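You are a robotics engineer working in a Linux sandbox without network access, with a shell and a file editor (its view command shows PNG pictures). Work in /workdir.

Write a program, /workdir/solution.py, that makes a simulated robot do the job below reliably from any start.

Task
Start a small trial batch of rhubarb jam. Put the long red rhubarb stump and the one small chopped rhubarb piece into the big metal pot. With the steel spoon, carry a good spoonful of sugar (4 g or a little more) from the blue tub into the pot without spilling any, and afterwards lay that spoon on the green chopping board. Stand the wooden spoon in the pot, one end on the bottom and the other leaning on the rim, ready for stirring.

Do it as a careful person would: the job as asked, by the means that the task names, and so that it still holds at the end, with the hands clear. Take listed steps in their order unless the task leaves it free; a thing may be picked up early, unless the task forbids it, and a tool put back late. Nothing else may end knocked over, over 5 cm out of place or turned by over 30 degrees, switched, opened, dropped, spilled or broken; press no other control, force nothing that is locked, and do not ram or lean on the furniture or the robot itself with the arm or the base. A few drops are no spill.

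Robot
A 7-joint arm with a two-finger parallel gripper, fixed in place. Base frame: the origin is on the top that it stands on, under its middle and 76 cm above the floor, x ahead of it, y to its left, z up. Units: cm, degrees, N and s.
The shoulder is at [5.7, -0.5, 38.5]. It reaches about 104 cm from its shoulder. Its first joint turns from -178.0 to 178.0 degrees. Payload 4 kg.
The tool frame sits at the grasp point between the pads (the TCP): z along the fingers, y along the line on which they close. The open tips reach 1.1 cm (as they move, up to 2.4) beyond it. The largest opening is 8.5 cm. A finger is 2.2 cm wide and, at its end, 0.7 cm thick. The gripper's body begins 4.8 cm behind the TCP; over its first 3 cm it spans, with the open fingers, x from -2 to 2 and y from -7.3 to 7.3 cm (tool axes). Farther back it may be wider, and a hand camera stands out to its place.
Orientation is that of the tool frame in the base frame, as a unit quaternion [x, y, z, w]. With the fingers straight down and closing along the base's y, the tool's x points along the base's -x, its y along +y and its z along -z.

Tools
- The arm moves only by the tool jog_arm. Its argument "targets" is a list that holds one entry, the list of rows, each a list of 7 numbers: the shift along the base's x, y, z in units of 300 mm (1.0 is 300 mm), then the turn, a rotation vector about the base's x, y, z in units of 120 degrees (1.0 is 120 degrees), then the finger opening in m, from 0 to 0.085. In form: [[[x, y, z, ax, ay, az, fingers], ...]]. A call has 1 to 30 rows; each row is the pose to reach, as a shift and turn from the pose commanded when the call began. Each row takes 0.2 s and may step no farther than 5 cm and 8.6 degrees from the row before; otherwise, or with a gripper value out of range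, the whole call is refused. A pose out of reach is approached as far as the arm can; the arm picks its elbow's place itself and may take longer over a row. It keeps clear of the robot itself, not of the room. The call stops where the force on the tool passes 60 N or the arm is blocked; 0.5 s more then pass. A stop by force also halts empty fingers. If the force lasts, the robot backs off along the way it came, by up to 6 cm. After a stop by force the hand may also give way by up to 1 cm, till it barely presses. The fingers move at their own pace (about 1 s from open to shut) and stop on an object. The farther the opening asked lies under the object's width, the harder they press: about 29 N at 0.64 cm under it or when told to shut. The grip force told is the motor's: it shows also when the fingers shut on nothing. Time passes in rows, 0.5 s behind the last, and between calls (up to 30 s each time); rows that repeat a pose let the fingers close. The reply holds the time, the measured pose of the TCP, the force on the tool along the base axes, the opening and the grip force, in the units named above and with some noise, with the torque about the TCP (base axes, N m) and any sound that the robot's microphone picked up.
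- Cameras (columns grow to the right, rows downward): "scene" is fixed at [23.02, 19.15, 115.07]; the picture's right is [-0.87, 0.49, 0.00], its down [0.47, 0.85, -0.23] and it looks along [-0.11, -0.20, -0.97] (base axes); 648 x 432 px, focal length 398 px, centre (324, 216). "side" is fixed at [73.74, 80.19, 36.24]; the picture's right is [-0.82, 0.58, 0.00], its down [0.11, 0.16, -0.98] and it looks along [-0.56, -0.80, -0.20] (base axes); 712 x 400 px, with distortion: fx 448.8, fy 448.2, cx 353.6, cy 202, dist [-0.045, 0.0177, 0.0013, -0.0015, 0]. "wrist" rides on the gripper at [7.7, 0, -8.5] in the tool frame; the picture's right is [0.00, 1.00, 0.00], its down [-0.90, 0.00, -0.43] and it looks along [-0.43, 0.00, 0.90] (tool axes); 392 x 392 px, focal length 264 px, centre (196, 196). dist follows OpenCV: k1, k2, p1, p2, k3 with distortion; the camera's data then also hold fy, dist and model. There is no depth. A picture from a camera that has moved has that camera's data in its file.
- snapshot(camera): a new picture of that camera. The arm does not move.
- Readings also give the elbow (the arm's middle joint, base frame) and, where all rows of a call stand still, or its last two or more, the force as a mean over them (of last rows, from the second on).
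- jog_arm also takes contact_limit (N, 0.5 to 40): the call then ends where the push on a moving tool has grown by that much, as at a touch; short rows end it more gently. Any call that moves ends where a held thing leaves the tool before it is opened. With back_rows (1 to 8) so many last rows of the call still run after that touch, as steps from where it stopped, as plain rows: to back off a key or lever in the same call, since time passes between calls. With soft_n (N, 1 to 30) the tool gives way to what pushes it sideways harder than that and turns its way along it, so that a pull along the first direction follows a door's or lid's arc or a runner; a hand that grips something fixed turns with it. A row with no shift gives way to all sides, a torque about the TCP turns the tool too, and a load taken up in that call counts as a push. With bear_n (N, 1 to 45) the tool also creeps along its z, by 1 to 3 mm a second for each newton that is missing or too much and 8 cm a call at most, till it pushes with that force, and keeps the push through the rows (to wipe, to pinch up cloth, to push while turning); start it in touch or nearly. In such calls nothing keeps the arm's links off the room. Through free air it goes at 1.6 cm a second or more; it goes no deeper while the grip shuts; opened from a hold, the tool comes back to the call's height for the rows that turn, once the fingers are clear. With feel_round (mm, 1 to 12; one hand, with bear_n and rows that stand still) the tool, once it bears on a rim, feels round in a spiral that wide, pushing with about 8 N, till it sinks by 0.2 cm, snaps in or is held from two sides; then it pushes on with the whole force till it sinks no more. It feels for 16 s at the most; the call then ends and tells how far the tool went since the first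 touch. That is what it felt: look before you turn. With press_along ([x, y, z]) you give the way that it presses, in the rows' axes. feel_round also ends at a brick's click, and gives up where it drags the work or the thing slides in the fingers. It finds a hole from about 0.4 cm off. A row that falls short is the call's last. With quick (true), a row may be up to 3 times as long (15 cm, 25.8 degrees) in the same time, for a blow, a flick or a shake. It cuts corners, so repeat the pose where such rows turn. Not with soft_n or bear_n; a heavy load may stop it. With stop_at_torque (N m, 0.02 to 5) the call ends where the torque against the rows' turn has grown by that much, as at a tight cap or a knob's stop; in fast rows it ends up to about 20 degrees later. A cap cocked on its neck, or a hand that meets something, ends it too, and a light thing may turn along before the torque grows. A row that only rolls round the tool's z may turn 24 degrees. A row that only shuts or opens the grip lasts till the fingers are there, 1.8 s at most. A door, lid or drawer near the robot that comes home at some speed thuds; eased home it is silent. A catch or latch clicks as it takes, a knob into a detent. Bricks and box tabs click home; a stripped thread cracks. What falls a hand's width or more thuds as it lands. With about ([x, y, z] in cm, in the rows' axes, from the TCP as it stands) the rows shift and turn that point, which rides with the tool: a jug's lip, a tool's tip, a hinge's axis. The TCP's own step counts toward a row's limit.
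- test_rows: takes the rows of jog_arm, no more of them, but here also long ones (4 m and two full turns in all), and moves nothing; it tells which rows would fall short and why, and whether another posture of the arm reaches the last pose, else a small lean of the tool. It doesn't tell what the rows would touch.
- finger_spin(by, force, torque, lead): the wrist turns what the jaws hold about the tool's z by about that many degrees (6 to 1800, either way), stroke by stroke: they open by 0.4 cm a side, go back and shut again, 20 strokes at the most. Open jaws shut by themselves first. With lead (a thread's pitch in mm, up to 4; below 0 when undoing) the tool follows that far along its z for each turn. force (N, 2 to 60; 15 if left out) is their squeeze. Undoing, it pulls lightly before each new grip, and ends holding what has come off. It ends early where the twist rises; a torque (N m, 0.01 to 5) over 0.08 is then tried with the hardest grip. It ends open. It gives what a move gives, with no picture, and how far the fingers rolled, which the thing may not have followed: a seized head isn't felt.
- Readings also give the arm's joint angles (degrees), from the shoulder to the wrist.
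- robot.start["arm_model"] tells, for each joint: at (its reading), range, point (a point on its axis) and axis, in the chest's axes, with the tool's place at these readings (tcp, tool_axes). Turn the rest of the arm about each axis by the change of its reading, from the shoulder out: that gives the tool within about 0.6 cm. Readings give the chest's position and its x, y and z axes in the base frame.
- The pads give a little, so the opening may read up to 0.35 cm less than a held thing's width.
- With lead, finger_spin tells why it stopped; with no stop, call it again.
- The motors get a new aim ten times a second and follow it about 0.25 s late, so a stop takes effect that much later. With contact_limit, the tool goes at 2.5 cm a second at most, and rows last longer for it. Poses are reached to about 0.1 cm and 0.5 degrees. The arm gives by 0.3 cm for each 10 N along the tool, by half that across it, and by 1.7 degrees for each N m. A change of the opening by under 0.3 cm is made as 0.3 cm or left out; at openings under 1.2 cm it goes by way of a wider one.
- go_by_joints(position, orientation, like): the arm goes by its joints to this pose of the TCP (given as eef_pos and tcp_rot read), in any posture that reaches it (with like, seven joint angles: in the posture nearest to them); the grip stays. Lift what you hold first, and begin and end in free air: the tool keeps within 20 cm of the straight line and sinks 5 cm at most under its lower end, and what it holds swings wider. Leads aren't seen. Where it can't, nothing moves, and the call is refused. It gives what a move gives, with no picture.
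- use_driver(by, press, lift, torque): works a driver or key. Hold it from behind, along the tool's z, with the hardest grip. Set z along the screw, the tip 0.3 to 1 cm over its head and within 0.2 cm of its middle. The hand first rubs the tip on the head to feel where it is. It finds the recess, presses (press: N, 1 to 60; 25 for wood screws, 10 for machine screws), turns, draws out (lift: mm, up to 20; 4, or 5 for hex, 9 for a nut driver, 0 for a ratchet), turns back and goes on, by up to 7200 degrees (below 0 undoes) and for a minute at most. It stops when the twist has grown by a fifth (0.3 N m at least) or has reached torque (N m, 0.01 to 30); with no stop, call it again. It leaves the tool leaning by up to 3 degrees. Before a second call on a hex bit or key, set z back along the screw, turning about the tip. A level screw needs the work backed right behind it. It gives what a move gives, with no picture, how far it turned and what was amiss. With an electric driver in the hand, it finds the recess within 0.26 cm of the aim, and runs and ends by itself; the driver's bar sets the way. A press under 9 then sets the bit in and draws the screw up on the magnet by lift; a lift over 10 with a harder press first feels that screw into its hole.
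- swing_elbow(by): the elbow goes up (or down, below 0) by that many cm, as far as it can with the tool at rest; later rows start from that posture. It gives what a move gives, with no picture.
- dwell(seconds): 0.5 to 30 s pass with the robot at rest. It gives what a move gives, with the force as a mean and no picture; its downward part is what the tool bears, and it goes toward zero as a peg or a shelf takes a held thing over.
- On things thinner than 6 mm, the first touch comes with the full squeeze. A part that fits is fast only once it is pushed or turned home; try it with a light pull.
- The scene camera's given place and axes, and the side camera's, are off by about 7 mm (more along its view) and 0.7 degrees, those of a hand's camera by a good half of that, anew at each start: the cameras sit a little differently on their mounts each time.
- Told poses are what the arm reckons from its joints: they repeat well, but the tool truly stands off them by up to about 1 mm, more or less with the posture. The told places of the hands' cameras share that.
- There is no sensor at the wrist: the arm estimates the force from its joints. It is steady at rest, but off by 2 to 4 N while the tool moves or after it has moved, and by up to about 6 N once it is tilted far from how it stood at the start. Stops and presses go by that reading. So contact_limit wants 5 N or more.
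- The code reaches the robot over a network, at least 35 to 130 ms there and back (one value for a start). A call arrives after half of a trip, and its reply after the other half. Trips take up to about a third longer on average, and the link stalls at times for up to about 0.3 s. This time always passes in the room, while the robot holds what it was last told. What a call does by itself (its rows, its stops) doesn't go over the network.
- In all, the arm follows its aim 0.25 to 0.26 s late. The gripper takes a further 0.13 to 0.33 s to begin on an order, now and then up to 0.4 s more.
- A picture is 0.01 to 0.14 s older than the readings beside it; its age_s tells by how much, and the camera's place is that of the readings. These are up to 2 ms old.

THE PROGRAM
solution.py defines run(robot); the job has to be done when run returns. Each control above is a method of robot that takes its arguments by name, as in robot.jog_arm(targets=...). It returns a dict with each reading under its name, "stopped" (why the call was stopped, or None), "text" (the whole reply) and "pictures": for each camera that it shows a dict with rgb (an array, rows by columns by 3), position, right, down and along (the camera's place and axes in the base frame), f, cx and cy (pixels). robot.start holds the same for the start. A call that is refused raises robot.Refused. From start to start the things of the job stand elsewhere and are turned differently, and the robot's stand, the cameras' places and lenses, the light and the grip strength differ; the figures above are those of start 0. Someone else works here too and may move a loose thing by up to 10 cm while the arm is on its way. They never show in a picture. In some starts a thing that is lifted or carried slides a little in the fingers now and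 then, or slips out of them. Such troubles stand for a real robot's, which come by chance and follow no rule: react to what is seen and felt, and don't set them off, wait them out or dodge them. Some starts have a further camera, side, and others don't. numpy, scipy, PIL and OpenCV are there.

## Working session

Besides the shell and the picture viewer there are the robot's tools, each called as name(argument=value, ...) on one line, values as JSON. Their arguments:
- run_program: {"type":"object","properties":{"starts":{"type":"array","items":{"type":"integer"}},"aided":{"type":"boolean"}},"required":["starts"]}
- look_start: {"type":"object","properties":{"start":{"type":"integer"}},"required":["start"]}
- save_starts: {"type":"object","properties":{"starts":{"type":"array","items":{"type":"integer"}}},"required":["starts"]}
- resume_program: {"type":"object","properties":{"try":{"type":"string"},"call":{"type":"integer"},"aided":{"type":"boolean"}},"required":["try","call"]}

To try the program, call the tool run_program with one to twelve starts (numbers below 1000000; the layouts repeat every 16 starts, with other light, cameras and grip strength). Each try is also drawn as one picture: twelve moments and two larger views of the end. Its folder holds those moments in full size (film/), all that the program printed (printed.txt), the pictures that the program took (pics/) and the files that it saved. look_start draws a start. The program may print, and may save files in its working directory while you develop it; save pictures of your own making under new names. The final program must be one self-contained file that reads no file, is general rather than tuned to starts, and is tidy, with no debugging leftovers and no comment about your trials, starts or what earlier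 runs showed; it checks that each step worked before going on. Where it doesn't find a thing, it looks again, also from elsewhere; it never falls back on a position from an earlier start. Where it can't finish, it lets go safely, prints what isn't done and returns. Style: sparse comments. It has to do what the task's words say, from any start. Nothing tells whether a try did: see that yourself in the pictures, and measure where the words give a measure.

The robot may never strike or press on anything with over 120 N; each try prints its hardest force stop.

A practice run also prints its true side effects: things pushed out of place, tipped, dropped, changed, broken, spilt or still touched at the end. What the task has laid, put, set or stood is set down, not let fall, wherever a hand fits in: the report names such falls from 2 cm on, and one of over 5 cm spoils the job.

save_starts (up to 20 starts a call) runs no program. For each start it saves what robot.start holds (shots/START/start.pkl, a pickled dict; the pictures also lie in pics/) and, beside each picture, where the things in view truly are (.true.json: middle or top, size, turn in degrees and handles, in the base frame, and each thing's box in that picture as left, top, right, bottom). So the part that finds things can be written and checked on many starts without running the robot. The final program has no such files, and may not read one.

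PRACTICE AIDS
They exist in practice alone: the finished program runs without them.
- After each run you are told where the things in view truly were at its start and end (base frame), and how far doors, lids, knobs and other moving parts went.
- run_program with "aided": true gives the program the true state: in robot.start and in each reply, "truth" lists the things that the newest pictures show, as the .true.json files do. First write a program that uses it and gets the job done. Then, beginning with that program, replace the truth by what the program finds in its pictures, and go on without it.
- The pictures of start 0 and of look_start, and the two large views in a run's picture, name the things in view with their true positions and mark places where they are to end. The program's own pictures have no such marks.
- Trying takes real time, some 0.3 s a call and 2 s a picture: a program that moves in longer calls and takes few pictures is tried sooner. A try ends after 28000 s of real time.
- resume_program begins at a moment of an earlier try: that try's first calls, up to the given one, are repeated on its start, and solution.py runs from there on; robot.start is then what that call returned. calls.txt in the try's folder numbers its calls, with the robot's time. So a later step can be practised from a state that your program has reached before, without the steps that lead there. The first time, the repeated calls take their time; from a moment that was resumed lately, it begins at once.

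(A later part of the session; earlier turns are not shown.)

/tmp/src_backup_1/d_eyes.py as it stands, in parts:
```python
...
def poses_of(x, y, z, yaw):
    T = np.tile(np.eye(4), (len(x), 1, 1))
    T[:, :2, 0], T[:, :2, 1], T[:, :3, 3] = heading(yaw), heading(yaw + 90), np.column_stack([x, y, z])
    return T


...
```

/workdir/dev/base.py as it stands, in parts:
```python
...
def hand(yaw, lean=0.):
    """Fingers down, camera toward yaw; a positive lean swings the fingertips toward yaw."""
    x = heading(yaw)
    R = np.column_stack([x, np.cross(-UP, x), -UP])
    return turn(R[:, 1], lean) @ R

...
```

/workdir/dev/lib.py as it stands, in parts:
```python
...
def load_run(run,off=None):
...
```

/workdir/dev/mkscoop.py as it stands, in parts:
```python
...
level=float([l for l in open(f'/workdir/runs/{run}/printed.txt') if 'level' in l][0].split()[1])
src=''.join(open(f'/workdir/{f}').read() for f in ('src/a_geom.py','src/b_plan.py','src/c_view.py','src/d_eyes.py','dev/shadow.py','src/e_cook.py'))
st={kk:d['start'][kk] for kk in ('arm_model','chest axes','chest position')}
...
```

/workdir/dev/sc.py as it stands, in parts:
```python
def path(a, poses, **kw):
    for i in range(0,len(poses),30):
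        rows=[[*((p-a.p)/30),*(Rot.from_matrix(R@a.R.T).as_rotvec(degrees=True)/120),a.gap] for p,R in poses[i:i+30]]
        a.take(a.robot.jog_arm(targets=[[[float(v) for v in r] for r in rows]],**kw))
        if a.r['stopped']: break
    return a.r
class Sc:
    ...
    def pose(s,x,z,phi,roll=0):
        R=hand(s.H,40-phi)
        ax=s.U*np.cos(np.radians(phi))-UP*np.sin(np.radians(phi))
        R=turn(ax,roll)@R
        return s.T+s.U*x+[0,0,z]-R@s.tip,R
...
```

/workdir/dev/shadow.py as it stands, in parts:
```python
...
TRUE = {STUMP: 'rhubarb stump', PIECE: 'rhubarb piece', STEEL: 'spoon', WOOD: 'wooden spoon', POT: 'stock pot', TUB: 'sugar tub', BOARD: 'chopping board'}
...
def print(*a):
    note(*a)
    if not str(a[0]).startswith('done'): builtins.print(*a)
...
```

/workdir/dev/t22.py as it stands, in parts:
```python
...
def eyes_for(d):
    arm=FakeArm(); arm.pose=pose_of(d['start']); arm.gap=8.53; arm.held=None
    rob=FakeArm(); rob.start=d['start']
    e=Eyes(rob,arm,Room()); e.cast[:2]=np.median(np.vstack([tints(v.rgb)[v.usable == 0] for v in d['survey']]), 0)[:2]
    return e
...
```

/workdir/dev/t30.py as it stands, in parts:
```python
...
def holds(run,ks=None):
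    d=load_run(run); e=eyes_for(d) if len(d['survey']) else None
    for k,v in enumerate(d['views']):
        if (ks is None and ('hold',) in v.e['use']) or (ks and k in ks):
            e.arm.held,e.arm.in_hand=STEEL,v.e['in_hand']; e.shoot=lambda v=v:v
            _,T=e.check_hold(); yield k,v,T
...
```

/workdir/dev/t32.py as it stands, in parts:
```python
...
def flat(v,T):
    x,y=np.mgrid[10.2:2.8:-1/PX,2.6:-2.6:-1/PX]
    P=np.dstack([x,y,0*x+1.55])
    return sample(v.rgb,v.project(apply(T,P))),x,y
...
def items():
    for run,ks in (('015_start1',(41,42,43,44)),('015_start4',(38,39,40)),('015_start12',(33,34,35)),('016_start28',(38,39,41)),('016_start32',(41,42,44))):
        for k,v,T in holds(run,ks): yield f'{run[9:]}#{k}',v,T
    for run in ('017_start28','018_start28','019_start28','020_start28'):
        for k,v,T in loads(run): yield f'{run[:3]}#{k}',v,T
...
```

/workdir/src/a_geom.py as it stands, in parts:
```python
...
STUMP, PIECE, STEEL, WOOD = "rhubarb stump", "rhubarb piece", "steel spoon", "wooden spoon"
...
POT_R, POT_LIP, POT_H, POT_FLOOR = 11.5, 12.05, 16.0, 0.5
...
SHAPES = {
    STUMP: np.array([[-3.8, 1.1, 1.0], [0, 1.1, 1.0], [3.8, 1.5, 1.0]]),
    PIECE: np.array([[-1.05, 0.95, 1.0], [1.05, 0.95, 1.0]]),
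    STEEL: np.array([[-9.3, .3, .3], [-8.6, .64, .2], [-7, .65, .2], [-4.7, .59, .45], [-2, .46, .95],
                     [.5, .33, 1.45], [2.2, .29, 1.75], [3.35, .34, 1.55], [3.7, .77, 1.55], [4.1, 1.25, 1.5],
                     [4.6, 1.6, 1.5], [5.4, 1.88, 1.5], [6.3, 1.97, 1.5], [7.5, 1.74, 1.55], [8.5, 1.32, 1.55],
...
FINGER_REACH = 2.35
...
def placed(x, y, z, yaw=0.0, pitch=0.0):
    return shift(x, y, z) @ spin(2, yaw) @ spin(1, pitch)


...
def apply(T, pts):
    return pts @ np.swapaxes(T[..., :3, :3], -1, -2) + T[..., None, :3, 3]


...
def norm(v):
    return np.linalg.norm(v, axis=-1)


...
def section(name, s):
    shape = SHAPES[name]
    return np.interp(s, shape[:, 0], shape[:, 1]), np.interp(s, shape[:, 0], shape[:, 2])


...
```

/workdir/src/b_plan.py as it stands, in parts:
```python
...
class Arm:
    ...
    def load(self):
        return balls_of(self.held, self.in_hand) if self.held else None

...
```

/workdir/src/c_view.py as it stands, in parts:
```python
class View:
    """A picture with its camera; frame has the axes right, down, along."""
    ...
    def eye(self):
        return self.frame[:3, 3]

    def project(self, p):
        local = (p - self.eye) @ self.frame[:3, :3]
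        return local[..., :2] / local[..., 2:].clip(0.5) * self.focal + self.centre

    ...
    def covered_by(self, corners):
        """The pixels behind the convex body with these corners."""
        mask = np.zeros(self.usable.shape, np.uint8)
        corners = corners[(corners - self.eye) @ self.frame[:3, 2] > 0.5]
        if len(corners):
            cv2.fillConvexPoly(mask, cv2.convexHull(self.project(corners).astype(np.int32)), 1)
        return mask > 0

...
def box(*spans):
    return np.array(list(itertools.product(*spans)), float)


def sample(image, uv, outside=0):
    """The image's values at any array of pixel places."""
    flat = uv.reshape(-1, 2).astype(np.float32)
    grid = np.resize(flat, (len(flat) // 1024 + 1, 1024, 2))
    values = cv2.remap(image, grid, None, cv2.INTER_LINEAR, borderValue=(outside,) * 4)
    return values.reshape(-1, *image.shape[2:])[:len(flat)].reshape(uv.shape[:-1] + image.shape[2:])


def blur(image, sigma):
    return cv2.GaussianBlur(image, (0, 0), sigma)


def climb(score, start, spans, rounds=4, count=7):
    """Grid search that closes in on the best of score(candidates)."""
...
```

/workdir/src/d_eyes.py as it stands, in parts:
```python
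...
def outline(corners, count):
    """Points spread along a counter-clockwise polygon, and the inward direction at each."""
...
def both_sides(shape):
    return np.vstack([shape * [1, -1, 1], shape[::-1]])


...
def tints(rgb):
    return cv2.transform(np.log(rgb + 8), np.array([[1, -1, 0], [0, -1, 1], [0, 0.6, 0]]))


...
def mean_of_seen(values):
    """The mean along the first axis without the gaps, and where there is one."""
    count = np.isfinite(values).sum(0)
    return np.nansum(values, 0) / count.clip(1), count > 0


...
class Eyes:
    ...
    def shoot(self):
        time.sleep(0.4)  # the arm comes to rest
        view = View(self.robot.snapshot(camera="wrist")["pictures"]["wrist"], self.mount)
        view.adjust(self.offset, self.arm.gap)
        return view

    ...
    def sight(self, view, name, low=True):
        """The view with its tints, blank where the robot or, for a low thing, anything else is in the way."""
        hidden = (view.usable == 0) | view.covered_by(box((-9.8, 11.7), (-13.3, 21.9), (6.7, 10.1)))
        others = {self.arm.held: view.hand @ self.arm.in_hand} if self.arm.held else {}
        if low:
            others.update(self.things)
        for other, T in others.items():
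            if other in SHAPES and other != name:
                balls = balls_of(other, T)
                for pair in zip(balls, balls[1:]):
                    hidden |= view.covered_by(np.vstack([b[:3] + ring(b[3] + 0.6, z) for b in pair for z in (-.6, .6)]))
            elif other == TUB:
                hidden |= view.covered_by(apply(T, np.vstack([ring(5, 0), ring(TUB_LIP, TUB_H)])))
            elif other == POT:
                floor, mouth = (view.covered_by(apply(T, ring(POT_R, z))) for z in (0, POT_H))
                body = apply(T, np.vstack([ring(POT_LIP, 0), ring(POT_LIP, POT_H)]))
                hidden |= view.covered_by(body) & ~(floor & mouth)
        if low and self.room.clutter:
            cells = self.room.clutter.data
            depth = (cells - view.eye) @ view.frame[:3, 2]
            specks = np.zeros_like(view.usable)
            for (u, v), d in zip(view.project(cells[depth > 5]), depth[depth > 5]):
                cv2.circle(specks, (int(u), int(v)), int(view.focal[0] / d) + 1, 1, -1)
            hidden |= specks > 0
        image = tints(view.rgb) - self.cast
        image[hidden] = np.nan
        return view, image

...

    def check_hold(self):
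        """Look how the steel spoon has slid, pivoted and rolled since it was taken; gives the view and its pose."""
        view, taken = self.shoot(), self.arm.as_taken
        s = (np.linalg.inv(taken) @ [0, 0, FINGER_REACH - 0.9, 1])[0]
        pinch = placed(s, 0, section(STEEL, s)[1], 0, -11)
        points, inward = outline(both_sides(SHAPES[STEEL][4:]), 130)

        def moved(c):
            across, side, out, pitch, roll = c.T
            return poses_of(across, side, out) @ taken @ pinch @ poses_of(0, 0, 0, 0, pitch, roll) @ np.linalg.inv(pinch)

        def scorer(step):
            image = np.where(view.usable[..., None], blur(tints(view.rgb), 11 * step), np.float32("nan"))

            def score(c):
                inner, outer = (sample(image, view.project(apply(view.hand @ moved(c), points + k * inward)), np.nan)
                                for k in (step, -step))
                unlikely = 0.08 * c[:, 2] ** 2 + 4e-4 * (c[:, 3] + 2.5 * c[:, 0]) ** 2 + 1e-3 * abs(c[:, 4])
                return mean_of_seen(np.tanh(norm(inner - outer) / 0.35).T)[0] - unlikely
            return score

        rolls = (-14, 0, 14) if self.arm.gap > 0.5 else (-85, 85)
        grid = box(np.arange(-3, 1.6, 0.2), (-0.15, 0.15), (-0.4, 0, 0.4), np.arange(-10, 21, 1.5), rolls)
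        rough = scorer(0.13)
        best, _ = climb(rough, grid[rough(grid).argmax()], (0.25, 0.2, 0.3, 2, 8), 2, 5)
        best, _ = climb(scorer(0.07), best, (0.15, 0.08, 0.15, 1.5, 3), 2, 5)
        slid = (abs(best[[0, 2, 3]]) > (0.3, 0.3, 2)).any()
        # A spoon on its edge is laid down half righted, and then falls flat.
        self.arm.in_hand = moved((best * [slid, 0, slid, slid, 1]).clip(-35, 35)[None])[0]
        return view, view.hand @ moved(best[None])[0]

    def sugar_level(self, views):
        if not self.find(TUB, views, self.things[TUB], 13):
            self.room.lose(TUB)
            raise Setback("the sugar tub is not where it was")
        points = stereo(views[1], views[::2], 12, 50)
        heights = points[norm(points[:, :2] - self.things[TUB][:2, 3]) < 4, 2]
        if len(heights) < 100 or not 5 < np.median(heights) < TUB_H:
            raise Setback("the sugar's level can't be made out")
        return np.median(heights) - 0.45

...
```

View /workdir/pics/pick.png

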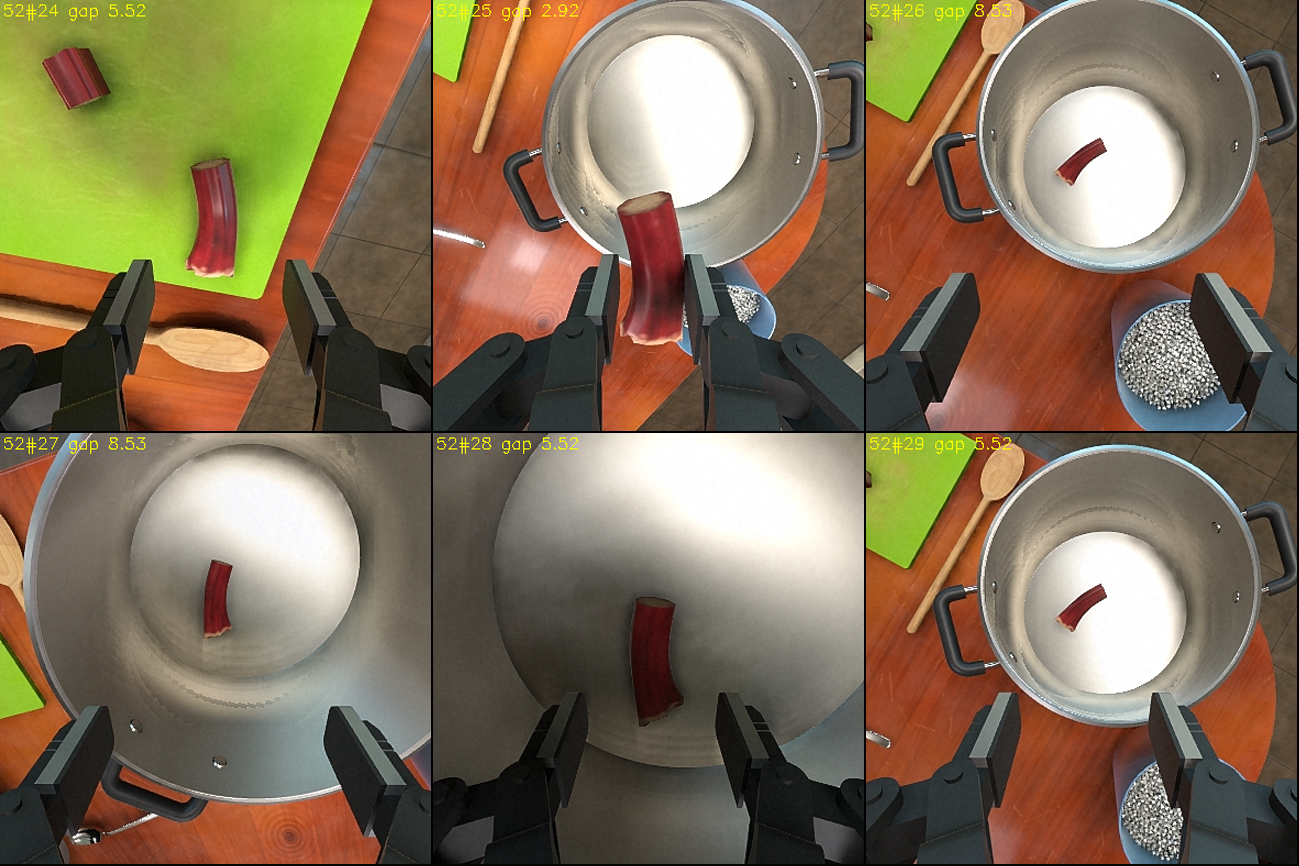

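```bash
cd /workdir && cat > dev/t44.py <<'EOF'
exec(open('dev/t22.py').read().rsplit('if __name__',1)[0])
d=load_run('022_start52'); e=eyes_for(d); v=d['views'][28]; e.things.update(v.e['things'])
print(v.eye, np.isnan(e.sight(v,STUMP)[1][...,0]).mean())
EOF
python dev/t44.py; grep -l "slipped" runs/*/printed.txt | while read f; do echo $f $(grep slipped $f | sort | uniq -c); done; for r in 48 53 54 56 57; do echo == $r; grep -E "hold|load|level|setback" runs/022_start$r/shadow.txt | cut -c1-150; done
```

```text
[48.81 39.45 15.97] 1.0
runs/014_start12/printed.txt 1 setback: the steel spoon slipped out of the fingers
runs/021_start53/printed.txt 2 setback: the steel spoon slipped out of the fingers
runs/021_start54/printed.txt 1 setback: the rhubarb stump slipped out of the fingers
runs/022_start52/printed.txt 1 setback: the rhubarb stump slipped out of the fingers
runs/022_start53/printed.txt 1 setback: the steel spoon slipped out of the fingers
== 48
  level 9.796911111586658
   38/125 hold gap 0.93 change [-0.   -0.02  0.  ] -0.0 roll -1 true centre [(array([ 0.04, -0.01,  0.83]), 1)]
   40/131 hold gap 0.93 change [-0.   -0.03  0.  ] -0.0 roll -1 true centre [(array([-0.13, -0.  ,  0.88]), 1)]
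   41/136 hold gap 0.93 change [-0.    0.05  0.  ] -0.0 roll 2 true centre [(array([-0.1 , -0.07,  0.83]), 2)]
   41/136 load 9.0
   42/137 hold gap 0.93 change [-0.   -0.03  0.  ] -0.0 roll -1 true centre [(array([-0.09, -0.05,  0.82]), 2)]
   43/142 hold gap 0.93 change [0. 0. 0.] -0.0 roll 0 true centre [(array([-0.11,  0.01,  0.81]), 2)]
   43/142 load 7.3
   45/149 hold gap 0.93 change [-0.    0.06  0.  ] -0.0 roll 2 true centre [(array([-0.11,  0.  ,  0.81]), 2)]
   45/149 load 0.6
   47/153 hold gap 0.93 change [-0.    0.01  0.  ] -0.0 roll 1 true centre [(array([-0.08, -0.02,  0.79]), 1)]
== 53
  level 10.13990008583212
setback: the steel spoon slipped out of the fingers
   41/135 hold gap 0.91 change [-0.    0.04  0.  ] -0.0 roll 2 true centre [(array([ 0.2 , -0.04,  0.92]), 2)]
   43/140 hold gap 0.91 change [-0.   -0.04  0.  ] -0.0 roll -2 true centre [(array([ 0.23, -0.12,  0.9 ]), 1)]
   44/145 hold gap 0.91 change [-0.   -0.02  0.  ] -0.0 roll -1 true centre [(array([ 0.23, -0.05,  0.9 ]), 2)]
   44/145 load 7.6
   46/152 hold gap 0.89 change [-0.59  0.03 -0.5 ] 3.6 roll 1 true centre [(array([ 0.17, -0.09,  1.09]), 5)]
   46/152 load 0.2
   48/156 hold gap 0.89 change [0.02 0.06 0.12] 0.6 roll 2 true centre [(array([ 0.06, -0.14,  0.91]), 2)]
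== 54
  level 9.908820404647555
   39/124 hold gap 0.91 change [-0.    0.04  0.  ] -0.0 roll 2 true centre [(array([ 0.19, -0.09,  0.84]), 3)]
   41/130 hold gap 0.91 change [-0.    0.03  0.  ] -0.0 roll 1 true centre [(array([ 0.41, -0.03,  0.91]), 1)]
   42/135 hold gap 0.88 change [-0.51  0.01 -0.33] 2.3 roll 1 true centre [(array([ 0.25, -0.04,  1.01]), 3)]
   42/135 load 6.9
   44/142 hold gap 0.77 change [-1.07 -0.15 -1.11] 3.2 roll -4 true centre [(array([0.01, 0.07, 1.66]), 7)]
   44/142 load 0.3
   46/148 hold gap 0.66 change [-0.84  0.04 -0.4 ] 0.6 roll 2 true centre [(array([-0.06, -0.07,  1.72]), 6)]
== 56
  level 10.051312881144357
   38/121 hold gap 0.93 change [-0.   -0.01  0.  ] -0.0 roll -1 true centre [(array([0.11, 0.06, 0.87]), 0)]
   40/127 hold gap 0.93 change [-0.    0.03  0.  ] -0.0 roll 1 true centre [(array([-0.06,  0.04,  0.78]), 4)]
   41/132 hold gap 0.88 change [-0.36 -0.04 -0.3 ] 3.1 roll -1 true centre [(array([-0.04,  0.13,  0.91]), 4)]
   41/132 load 7.9
   43/139 hold gap 0.85 change [-0.51  0.05 -0.47] 0.8 roll 2 true centre [(array([0.01, 0.11, 1.13]), 5)]
   43/139 load 0.2
   45/143 hold gap 0.75 change [-0.53  0.03 -0.43] 1.7 roll 2 true centre [(array([-0.1 ,  0.07,  1.4 ]), 5)]
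== 57
  level 9.989142995787235
   38/126 hold gap 0.94 change [-0.    0.01  0.  ] -0.0 roll 1 true centre [(array([ 0.07, -0.06,  0.95]), 4)]
   40/132 hold gap 0.94 change [-0.   -0.01  0.  ] -0.0 roll 0 true centre [(array([0.09, 0.08, 0.81]), 3)]
   41/137 hold gap 0.94 change [ 0.4  -0.03  0.07] 2.9 roll -1 true centre [(array([-0.41,  0.05,  0.73]), 3)]
   41/137 load 8.8
   43/144 hold gap 0.94 change [-0.39  0.07 -0.09] -3.0 roll 3 true centre [(array([0.11, 0.01, 0.87]), 5)]
   43/144 load 0.1
   45/148 hold gap 0.94 change [-0.    0.01  0.  ] -0.0 roll 0 true centre [(array([ 0.07, -0.09,  0.93]), 2)]
```

```bash
cd /workdir && time python dev/holds.py 2>&1 | awk '{ if ($3>25) print }' | grep -v "gap 0.9[1-9]" | cut -c1-130
```

```text
12#32  lean   35 gap 0.88 moved [-0.43  0.21 -0.23] pitch   2.3 yaw -0.2 |roll|  3.2 drift 0.14
12#33  lean   35 gap 0.88 moved [-0.42  0.21 -0.23] pitch   2.3 yaw -0.2 |roll|  3.2 drift 0.14
12#34  lean   35 gap 0.80 moved [-1.3   0.17 -0.57] pitch   4.0 yaw -0.2 |roll|  3.0 drift 0.13
12#35  lean   35 gap 0.80 moved [-1.35  0.1  -0.55] pitch   4.5 yaw  0.1 |roll|  0.2 drift 0.14
12#36  lean   35 gap 0.76 moved [-1.61  0.13 -0.55] pitch   2.7 yaw -0.4 |roll|  2.8 drift 0.12
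12#37  lean   35 gap 0.76 moved [-1.74 -0.02 -0.63] pitch   3.6 yaw  0.2 |roll|  0.0 drift 0.03
49#40  lean   40 gap 0.88 moved [-0.21 -0.08 -0.26] pitch   1.7 yaw -0.1 |roll|  2.5 drift 0.15
49#41  lean   40 gap 0.88 moved [-0.23 -0.06 -0.26] pitch   1.7 yaw -0.1 |roll|  2.5 drift 0.16
49#42  lean   40 gap 0.88 moved [-0.22 -0.06 -0.16] pitch   2.0 yaw -0.0 |roll|  2.0 drift 0.14
49#43  lean   40 gap 0.88 moved [-0.12 -0.04 -0.15] pitch   1.8 yaw -0.1 |roll|  2.5 drift 0.11
49#44  lean   40 gap 0.83 moved [-0.93 -0.02 -0.37] pitch   3.6 yaw  0.0 |roll|  1.8 drift 0.10
49#45  lean   40 gap 0.77 moved [-1.58  0.03 -0.66] pitch   5.9 yaw  0.5 |roll|  1.2 drift 0.09
49#46  lean   40 gap 0.77 moved [-1.66  0.04 -0.65] pitch   5.9 yaw  0.5 |roll|  1.2 drift 0.07
53#44  lean   40 gap 0.89 moved [ 0.07 -0.09 -0.01] pitch   0.2 yaw -3.0 |roll| 16.8 drift 0.05
53#45  lean   40 gap 0.89 moved [ 0.06 -0.08 -0.  ] pitch   0.2 yaw -3.0 |roll| 16.8 drift 0.06
53#46  lean   40 gap 0.89 moved [ 0.02 -0.18 -0.02] pitch   0.2 yaw -3.9 |roll| 20.2 drift 0.07
53#47  lean   40 gap 0.89 moved [ 0.1  -0.18 -0.01] pitch   0.3 yaw -5.0 |roll| 21.5 drift 0.07
54#40  lean   40 gap 0.88 moved [-0.56 -0.02 -0.32] pitch   4.6 yaw  0.2 |roll|  2.8 drift 0.07
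54#41  lean   40 gap 0.88 moved [-0.57  0.01 -0.3 ] pitch   4.8 yaw  0.1 |roll|  2.5 drift 0.07
54#42  lean   40 gap 0.84 moved [-0.87  0.03 -0.52] pitch   6.2 yaw  0.0 |roll|  2.8 drift 0.06
54#43  lean   40 gap 0.84 moved [-0.88  0.01 -0.48] pitch   6.0 yaw  0.1 |roll|  3.0 drift 0.06
54#44  lean   40 gap 0.77 moved [-1.69 -0.02 -0.76] pitch   8.8 yaw -0.0 |roll|  2.8 drift 0.03
54#45  lean   40 gap 0.77 moved [-1.74 -0.07 -0.71] pitch   9.4 yaw -0.2 |roll|  1.5 drift 0.05
54#46  lean   40 gap 0.77 moved [-1.81 -0.04 -0.71] pitch   9.4 yaw -0.2 |roll|  1.5 drift 0.05
53#46  lean   40 gap 0.89 moved [-0.41 -0.1  -0.32] pitch   4.2 yaw  1.0 |roll|  2.8 drift 0.17
53#47  lean   40 gap 0.89 moved [-0.5  -0.13 -0.38] pitch   4.2 yaw  0.8 |roll|  2.0 drift 0.22
53#48  lean   40 gap 0.89 moved [-0.49 -0.11 -0.38] pitch   4.2 yaw  0.8 |roll|  2.0 drift 0.21
54#42  lean   40 gap 0.88 moved [-0.26  0.03 -0.23] pitch   2.7 yaw -0.3 |roll|  0.0 drift 0.07
54#43  lean   40 gap 0.84 moved [-0.58  0.05 -0.43] pitch   5.3 yaw -0.1 |roll|  0.0 drift 0.04
54#44  lean   40 gap 0.77 moved [-1.59  0.12 -0.64] pitch   8.4 yaw -0.2 |roll|  3.0 drift 0.06
54#45  lean   40 gap 0.66 moved [-2.64 -0.07 -0.87] pitch  10.2 yaw -0.4 |roll|  3.5 drift 0.04
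54#46  lean   40 gap 0.66 moved [-2.54 -0.08 -0.89] pitch  10.2 yaw -0.4 |roll|  3.5 drift 0.04
56#41  lean   40 gap 0.88 moved [-0.39  0.14 -0.29] pitch   2.9 yaw  0.1 |roll|  2.8 drift 0.10
56#42  lean   40 gap 0.85 moved [-0.95  0.12 -0.48] pitch   6.2 yaw  0.3 |roll|  2.8 drift 0.08
56#43  lean   40 gap 0.85 moved [-0.9   0.1  -0.51] pitch   5.8 yaw -0.0 |roll|  4.2 drift 0.08
56#44  lean   40 gap 0.75 moved [-1.49  0.1  -0.64] pitch   8.1 yaw -0.1 |roll|  0.2 drift 0.14
56#45  lean   40 gap 0.75 moved [-1.53  0.09 -0.63] pitch   7.5 yaw -0.0 |roll|  3.5 drift 0.11
real	0m17.438s
user	0m13.019s
sys	0m2.766s
```

```bash
cd /workdir && cat > dev/t45.py <<'EOF'
exec(open('dev/lib.py').read())
H=pickle.load(open('/tmp/holds.pkl','rb'))
for h in H:
    v=View.__new__(View); v.__dict__=h['view']; h['view']=v
if __name__=='__main__':
  for h in H:
    if h['lean']<25 or h['gap']>0.9 or h['roll']>10: continue
    v=h['view']; p0=np.linalg.inv(h['first'])@[0,0,FINGER_REACH-.9,1]; p=np.linalg.inv(h['G'])@v.hand@[0,0,FINGER_REACH-.9,1]
    E=np.linalg.inv(v.hand@h['first'])@h['G']
    print(h['lab'].ljust(6),f"gap {h['gap']:.2f} s {p0[0]:5.2f} {p[0]:5.2f} over {p0[2]-section(STEEL,p0[0])[1]:5.2f} {p[2]-section(STEEL,p[0])[1]:5.2f} width {2*section(STEEL,p[0])[0]:.2f} pitch {np.degrees(np.arcsin(-E[2,0])):.1f}")
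EOF
python dev/t45.py
```

```text
12#32  gap 0.88 s -1.82 -1.46 over  0.57  0.67 width 0.86 pitch 2.3
12#33  gap 0.88 s -1.82 -1.47 over  0.57  0.67 width 0.86 pitch 2.3
12#34  gap 0.80 s -1.82 -0.66 over  0.57  0.87 width 0.78 pitch 4.0
12#35  gap 0.80 s -1.82 -0.63 over  0.57  0.84 width 0.78 pitch 4.5
12#36  gap 0.76 s -1.82 -0.30 over  0.57  0.81 width 0.74 pitch 2.7
12#37  gap 0.76 s -1.82 -0.21 over  0.57  0.87 width 0.73 pitch 3.6
49#40  gap 0.88 s -1.86 -1.70 over  0.58  0.76 width 0.89 pitch 1.7
49#41  gap 0.88 s -1.86 -1.69 over  0.58  0.76 width 0.89 pitch 1.7
49#42  gap 0.88 s -1.86 -1.70 over  0.58  0.65 width 0.89 pitch 2.0
49#43  gap 0.88 s -1.86 -1.80 over  0.58  0.66 width 0.90 pitch 1.8
49#44  gap 0.83 s -1.86 -1.06 over  0.58  0.72 width 0.82 pitch 3.6
49#45  gap 0.77 s -1.86 -0.51 over  0.58  0.92 width 0.76 pitch 5.9
49#46  gap 0.77 s -1.86 -0.43 over  0.58  0.91 width 0.76 pitch 5.9
54#40  gap 0.88 s -1.86 -1.44 over  0.56  0.69 width 0.86 pitch 4.6
54#41  gap 0.88 s -1.86 -1.43 over  0.56  0.66 width 0.86 pitch 4.8
54#42  gap 0.84 s -1.86 -1.20 over  0.56  0.83 width 0.84 pitch 6.2
54#43  gap 0.84 s -1.86 -1.18 over  0.56  0.79 width 0.83 pitch 6.0
54#44  gap 0.77 s -1.86 -0.51 over  0.56  1.00 width 0.77 pitch 8.8
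54#45  gap 0.77 s -1.86 -0.49 over  0.56  0.95 width 0.76 pitch 9.4
54#46  gap 0.77 s -1.86 -0.41 over  0.56  0.94 width 0.76 pitch 9.4
53#46  gap 0.89 s -1.87 -1.59 over  0.52  0.68 width 0.88 pitch 4.2
53#47  gap 0.89 s -1.87 -1.50 over  0.52  0.72 width 0.87 pitch 4.2
53#48  gap 0.89 s -1.87 -1.52 over  0.52  0.72 width 0.87 pitch 4.2
54#42  gap 0.88 s -1.86 -1.68 over  0.55  0.66 width 0.89 pitch 2.7
54#43  gap 0.84 s -1.86 -1.46 over  0.55  0.77 width 0.86 pitch 5.3
54#44  gap 0.77 s -1.86 -0.59 over  0.55  0.88 width 0.77 pitch 8.4
54#45  gap 0.66 s -1.86  0.34 over  0.55  1.07 width 0.68 pitch 10.2
54#46  gap 0.66 s -1.86  0.24 over  0.55  1.09 width 0.69 pitch 10.2
56#41  gap 0.88 s -1.88 -1.58 over  0.62  0.77 width 0.88 pitch 2.9
56#42  gap 0.85 s -1.88 -1.15 over  0.62  0.84 width 0.83 pitch 6.2
56#43  gap 0.85 s -1.88 -1.19 over  0.62  0.88 width 0.84 pitch 5.8
56#44  gap 0.75 s -1.88 -0.71 over  0.62  0.95 width 0.79 pitch 8.1
56#45  gap 0.75 s -1.88 -0.64 over  0.62  0.94 width 0.78 pitch 7.5
```

```bash
cd /workdir && cat > dev/t46.py <<'EOF'
exec(open('dev/lib.py').read())
for run in sorted(os.listdir('runs')):
    f=f'runs/{run}/log.pkl'
    if run<sys.argv[1] or not os.path.exists(f) or run[:3] in('017','018','019','020'): continue
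    d=pickle.load(open(f,'rb')); row=[]
    for k,e in enumerate(d['log']):
        if e['held'] in (STUMP,PIECE,WOOD):
            t=[t for t in e['truth'] if t['name']==TRUE[e['held']]]
            if not t: continue
            t=t[0]; p=(np.linalg.inv(e['pose'])@[*t['centre'],1])[:3]
            row.append(f"{e['held'][-5:]} g{e['gap']:.2f} x{p[0]:5.1f} z{p[2]:4.1f} t{t['tilt']:<2}")
    print(run,' | '.join(row))
EOF
python dev/t46.py 015; grep -n "" runs/022_start53/shadow.txt | sed -n 28,36p | cut -c1-120; python - <<'EOF'
import re
for r,(a,b) in {'022_start53':(108,122)}.items():
    print(''.join(open(f'/workdir/runs/{r}/calls.txt').readlines()[a:b]))
EOF
```

```text
015_start1 stump g2.92 x  0.0 z 1.8 t0  | stump g2.92 x -0.0 z 1.7 t0  | piece g1.84 x  0.0 z 1.7 t0  | piece g1.84 x  0.1 z 1.7 t0 
015_start12 piece g1.84 x  0.1 z 1.9 t0  | piece g1.84 x -0.0 z 1.9 t0 
015_start4 stump g2.91 x -0.2 z 1.7 t2  | stump g2.91 x -0.2 z 1.7 t2  | piece g1.83 x  0.0 z 1.9 t0  | piece g1.83 x -0.0 z 1.9 t0  | spoon g1.20 x -3.0 z 1.7 t1  | spoon g1.17 x -3.0 z 1.7 t53
016_start28 stump g2.76 x -0.6 z 2.0 t3  | piece g1.84 x  0.1 z 2.0 t0  | spoon g1.16 x -2.7 z 1.9 t8 
016_start32 stump g2.93 x -0.5 z 1.7 t0  | piece g1.88 x  0.2 z 1.8 t0  | spoon g1.16 x -2.6 z 1.3 t2 
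021_start48 stump g2.88 x  0.1 z 1.8 t1  | piece g1.82 x  0.4 z 1.8 t0 
021_start49 stump g2.87 x -0.0 z 1.7 t1  | piece g1.84 x  0.2 z 1.9 t0  | spoon g1.16 x -2.8 z 1.7 t4 
021_start50 stump g2.92 x  0.0 z 1.7 t1  | piece g1.84 x  0.2 z 1.7 t0  | spoon g1.16 x -2.6 z 1.2 t1 
021_start51 stump g2.84 x -0.3 z 1.8 t3  | piece g1.84 x  0.2 z 2.0 t0  | spoon g1.20 x -3.2 z 1.7 t0 
021_start52 stump g2.92 x -0.0 z 1.7 t0  | piece g1.76 x  0.3 z 2.3 t5 
021_start53 stump g2.88 x -0.2 z 1.7 t1  | piece g1.85 x  0.2 z 1.8 t0 
021_start54 stump g2.80 x  0.0 z 1.9 t2  | piece g1.78 x  0.3 z 2.3 t13 | spoon g1.15 x -2.7 z 1.2 t2 
021_start55 stump g2.90 x  0.0 z 1.7 t1  | piece g1.85 x  0.2 z 1.9 t0  | spoon g1.19 x -2.9 z 1.6 t0 
022_start48 stump g2.91 x -0.1 z 1.6 t1  | piece g1.89 x  0.1 z 1.7 t0  | spoon g1.15 x -2.4 z 1.3 t5 
022_start52 stump g2.92 x -0.1 z 1.6 t0 
022_start53 stump g2.83 x  0.0 z 1.9 t8  | piece g1.87 x  0.3 z 1.7 t0  | spoon g1.15 x -2.7 z 1.3 t0 
022_start54 stump g2.80 x  0.0 z 1.8 t5  | piece g1.85 x  0.2 z 1.7 t0  | spoon g1.15 x -2.8 z 1.5 t6 
022_start56 stump g2.88 x -0.0 z 1.6 t0  | piece g1.80 x  0.2 z 1.9 t1  | spoon g1.15 x -3.1 z 1.7 t2 
022_start57 stump g2.92 x  0.0 z 1.6 t1  | piece g1.87 x  0.2 z 1.7 t0  | spoon g1.17 x -2.9 z 1.2 t2 
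28:   39/128 steel spoon     0.80 dx -0.19 dy -0.00 dz  0.00 yaw    0.4 [0.17 0.15]
29:   40/130 steel spoon     0.78 dx -0.22 dy -0.02 dz  0.00 yaw    0.4 [0.04 0.  ]
30:   41/135 hold gap 0.91 change [-0.    0.04  0.  ] -0.0 roll 2 true centre [(array([ 0.2 , -0.04,  0.92]), 2)]
31:   42/139 sugar tub       0.51 dx -0.13 dy -0.11 [0.23 0.  ]
32:   43/140 hold gap 0.91 change [-0.   -0.04  0.  ] -0.0 roll -2 true centre [(array([ 0.23, -0.12,  0.9 ]), 1)]
33:   44/145 hold gap 0.91 change [-0.   -0.02  0.  ] -0.0 roll -1 true centre [(array([ 0.23, -0.05,  0.9 ]), 2)]
34:   44/145 load 7.6
35:about 7.6 g of sugar on the spoon
36:   45/147 pot             0.55 dx  0.06 dy -0.20 dz  0.00 yaw    1.0 [0.28 0.  ]
109 212.7 s go_by_joints
110 213.2 s snapshot
111 222.7 s go_by_joints
112 225.9 s go_by_joints
113 226.4 s snapshot
114 228.5 s jog_arm
115 228.9 s snapshot
116 230.5 s jog_arm
117 233.3 s jog_arm
118 235.2 s jog_arm
119 238.5 s jog_arm
120 243.2 s go_by_joints
121 245.1 s jog_arm
122 247.7 s jog_arm
```

```bash
cd /workdir && python - <<'EOF'
s=open('src/d_eyes.py').read()
a=s.index('    def check_hold'); b=s.index('    def sugar_level')
s=s[:a]+'''    def check_hold(self):
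        """Look how the steel spoon has slid, pivoted and rolled since it was taken; gives the view and its pose."""
        view, taken = self.shoot(), self.arm.as_taken
        s = (np.linalg.inv(taken) @ [0, 0, FINGER_REACH - 0.9, 1])[0]
        pinch = placed(s, 0, section(STEEL, s)[1], 0, -11)
        points, inward = outline(both_sides(SHAPES[STEEL][4:]), 130)

        def moved(c):
            back, side, sunk, pitch, roll = c.T
            pivot = pinch @ poses_of(0, 0, 0, 0, pitch, roll) @ np.linalg.inv(pinch)
            return taken @ pivot @ poses_of(-back, side, -0.4 * back - sunk)

        def scorer(step):
            image = np.where(view.usable[..., None], blur(tints(view.rgb), 11 * step), np.float32("nan"))

            def score(c):
                inner, outer = (sample(image, view.project(apply(view.hand @ moved(c), points + k * inward)), np.nan)
                                for k in (step, -step))
                unlikely = W[0] * c[:, 2] ** 2 + W[1] * (c[:, 3] - 4 * c[:, 0]) ** 2 + W[2] * abs(c[:, 4])
                return mean_of_seen(np.tanh(norm(inner - outer) / 0.35).T)[0] - unlikely
            return score

        rolls = (-14, 0, 14) if self.arm.gap > 0.5 else (-85, 85)
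        grid = box(np.arange(-1.4, 3.5, 0.2), (-0.15, 0.15), (-0.3, 0, 0.3), np.arange(-10, 21, 1.5), rolls)
        rough = scorer(0.13)
        best, _ = climb(rough, grid[rough(grid).argmax()], (0.25, 0.2, 0.3, 2, 8), 2, 5)
        best, _ = climb(scorer(0.07), best, (0.15, 0.08, 0.15, 1.5, 3), 2, 5)
        slid = (abs(best[[0, 2, 3]]) > (0.3, 0.3, 2)).any()
        # A spoon on its edge is laid down half righted, and then falls flat.
        self.arm.in_hand = moved((best * [slid, 0, slid, slid, 1]).clip(-35, 35)[None])[0]
        return view, view.hand @ moved(best[None])[0]

'''+s[b:]
s=s.replace("""                hidden |= view.covered_by(body) & ~(floor & mouth)
""","""                hidden |= view.covered_by(body) & ~(floor & (mouth | (view.eye[2] < POT_H + 5)))
""")
open('src/d_eyes.py','w').write(s)
EOF
cat > dev/t47.py <<'EOF'
exec(open('dev/t45.py').read().rsplit('if __name__',1)[0])
class A: pass
for W in eval(sys.argv[1]):
    E=[]
    for h in H[::int(sys.argv[2])]:
        if h['lean']<32: continue
        e=Eyes.__new__(Eyes); e.arm=A(); e.arm.as_taken=h['first']; e.arm.gap=h['gap']; v=h['view']; e.shoot=lambda: v
        t=time.time(); _,T=e.check_hold(); G=h['G']; U=v.hand@e.arm.in_hand
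        row=[]
        for X in (T,U):
            tip=np.linalg.inv(G)@X@[9.4,0,1.5,1]-[9.4,0,1.5,1]; dp=np.degrees(np.arcsin(-X[2,0])-np.arcsin(-G[2,0])); roll=np.degrees(np.arcsin(X[2,1]))
            row+=[tip[0],tip[2],dp]
        E.append(row+[abs(roll)-h['roll']])
        if len(sys.argv)>3 and (abs(np.array(row[3:]))>(.4,.4,3)).any(): print(h['lab'].ljust(6),h['gap'],np.array(E[-1]),f"roll {roll:.0f}/{h['roll']:.0f} {time.time()-t:.1f}s")
    E=np.array(E); print(W,len(E),'mean',E.mean(0),'sd',E.std(0),'max',abs(E).max(0),flush=True)
EOF
export OMP_NUM_THREADS=1 OPENBLAS_NUM_THREADS=1
(python dev/t47.py "[(0.08,4e-4,1e-3),(0.3,4e-4,1e-3)]" 1 > /tmp/a.txt &  python dev/t47.py "[(0.3,1.2e-3,1e-3),(0.8,1.2e-3,1e-3)]" 1 > /tmp/b.txt; wait); cat /tmp/a.txt /tmp/b.txt
```

```text
(0.08, 0.0004, 0.001) 125 mean [-0.03 -0.03  0.5  -0.03  0.    0.22 -0.41] sd [0.15 0.24 1.35 0.16 0.26 1.41 2.24] max [ 0.76  1.55  8.32  0.76  1.51  8.32 12.39]
(0.3, 0.0004, 0.001) 125 mean [-0.03 -0.04  0.45 -0.03  0.    0.23 -0.34] sd [0.15 0.24 1.35 0.16 0.25 1.42 2.28] max [ 0.74  1.55  8.32  0.74  1.51  8.32 12.39]
(0.3, 0.0012, 0.001) 125 mean [-0.05  0.02  0.07 -0.05  0.06 -0.16 -0.53] sd [0.09 0.12 0.63 0.11 0.14 0.68 1.85] max [0.27 0.66 3.78 0.42 0.67 3.78 7.27]
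(0.8, 0.0012, 0.001) 125 mean [-0.05  0.02  0.09 -0.05  0.06 -0.14 -0.52] sd [0.09 0.12 0.64 0.11 0.14 0.69 1.84] max [0.27 0.66 3.78 0.42 0.67 3.78 7.27]
```

```bash
cd /workdir && cat > dev/scores.py <<'EOF'
import re,glob,sys,collections,numpy as np
S=collections.defaultdict(list)
for f in sorted(glob.glob('/workdir/runs/*/shadow.txt')+glob.glob('/workdir/runs/021*/printed.txt')):
    run=f.split('/')[-2]
    if run<sys.argv[1]: continue
    for l in open(f):
        m=re.match(r'\s*(\d+)\S*\s+(\D+?)\s+(\d\.\d\d) (dx\s*(\S+) dy\s*(\S+)|NOT|none)',l)
        if m: S[m[2]].append((float(m[3]),np.hypot(float(m[5]),float(m[6])) if m[5] else -1,run[:3]+'/'+run[9:]+'#'+m[1]))
for k,v in S.items():
    v.sort(); a=np.array([x[:2] for x in v]); print(k,len(v),'score',np.percentile(a[:,0],[5,50,95]).round(2),'err',np.percentile(a[:,1],[50,95,100]).round(2),' '.join(f'{x[0]}({x[1]:.1f},{x[2]})' for x in [x for x in v if x[0]>.2][:5]))
EOF
python dev/scores.py 021
```

```text
pot 76 score [0.5  0.58 0.73] err [0.18 0.39 0.68] 0.49(0.2,022/56#29) 0.49(0.3,021/51#25) 0.49(0.3,021/54#43) 0.5(0.1,021/48#25) 0.5(0.2,022/56#25)
sugar tub 39 score [0.5  0.55 0.85] err [0.16 0.47 0.76] 0.5(0.0,021/54#40) 0.5(0.1,021/53#0) 0.5(0.3,022/54#40) 0.51(0.1,022/57#0) 0.51(0.2,022/53#42)
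chopping board 24 score [0.46 0.59 0.73] err [0.31 0.62 0.74] 0.45(0.2,022/56#44) 0.46(0.4,021/55#45) 0.47(0.1,022/48#46) 0.47(0.2,021/49#45) 0.48(0.5,021/50#45)
wooden spoon 34 score [0.53 0.72 0.78] err [0.2  0.57 0.68] 0.51(0.4,022/54#0) 0.53(0.4,021/54#0) 0.53(0.7,021/51#0) 0.56(0.7,021/55#0) 0.63(0.1,021/49#0)
steel spoon 79 score [0.52 0.74 0.81] err [ 0.18  0.47 20.88] 0.25(-1.0,021/53#63) 0.36(20.9,021/53#64) 0.51(0.3,021/49#0) 0.51(0.8,021/55#0) 0.52(0.4,021/54#0)
rhubarb stump 79 score [0.04 0.68 0.78] err [0.24 0.68 0.98] 0.49(0.7,022/52#30) 0.5(0.7,022/52#27) 0.5(0.7,022/52#31) 0.5(0.7,022/52#40) 0.5(0.7,022/52#47)
rhubarb piece 53 score [0.63 0.73 0.76] err [0.21 0.37 0.44] 0.46(0.3,021/52#30) 0.59(0.3,021/51#30) 0.62(0.3,022/57#30) 0.63(0.3,021/54#30) 0.64(0.2,021/49#30)
```

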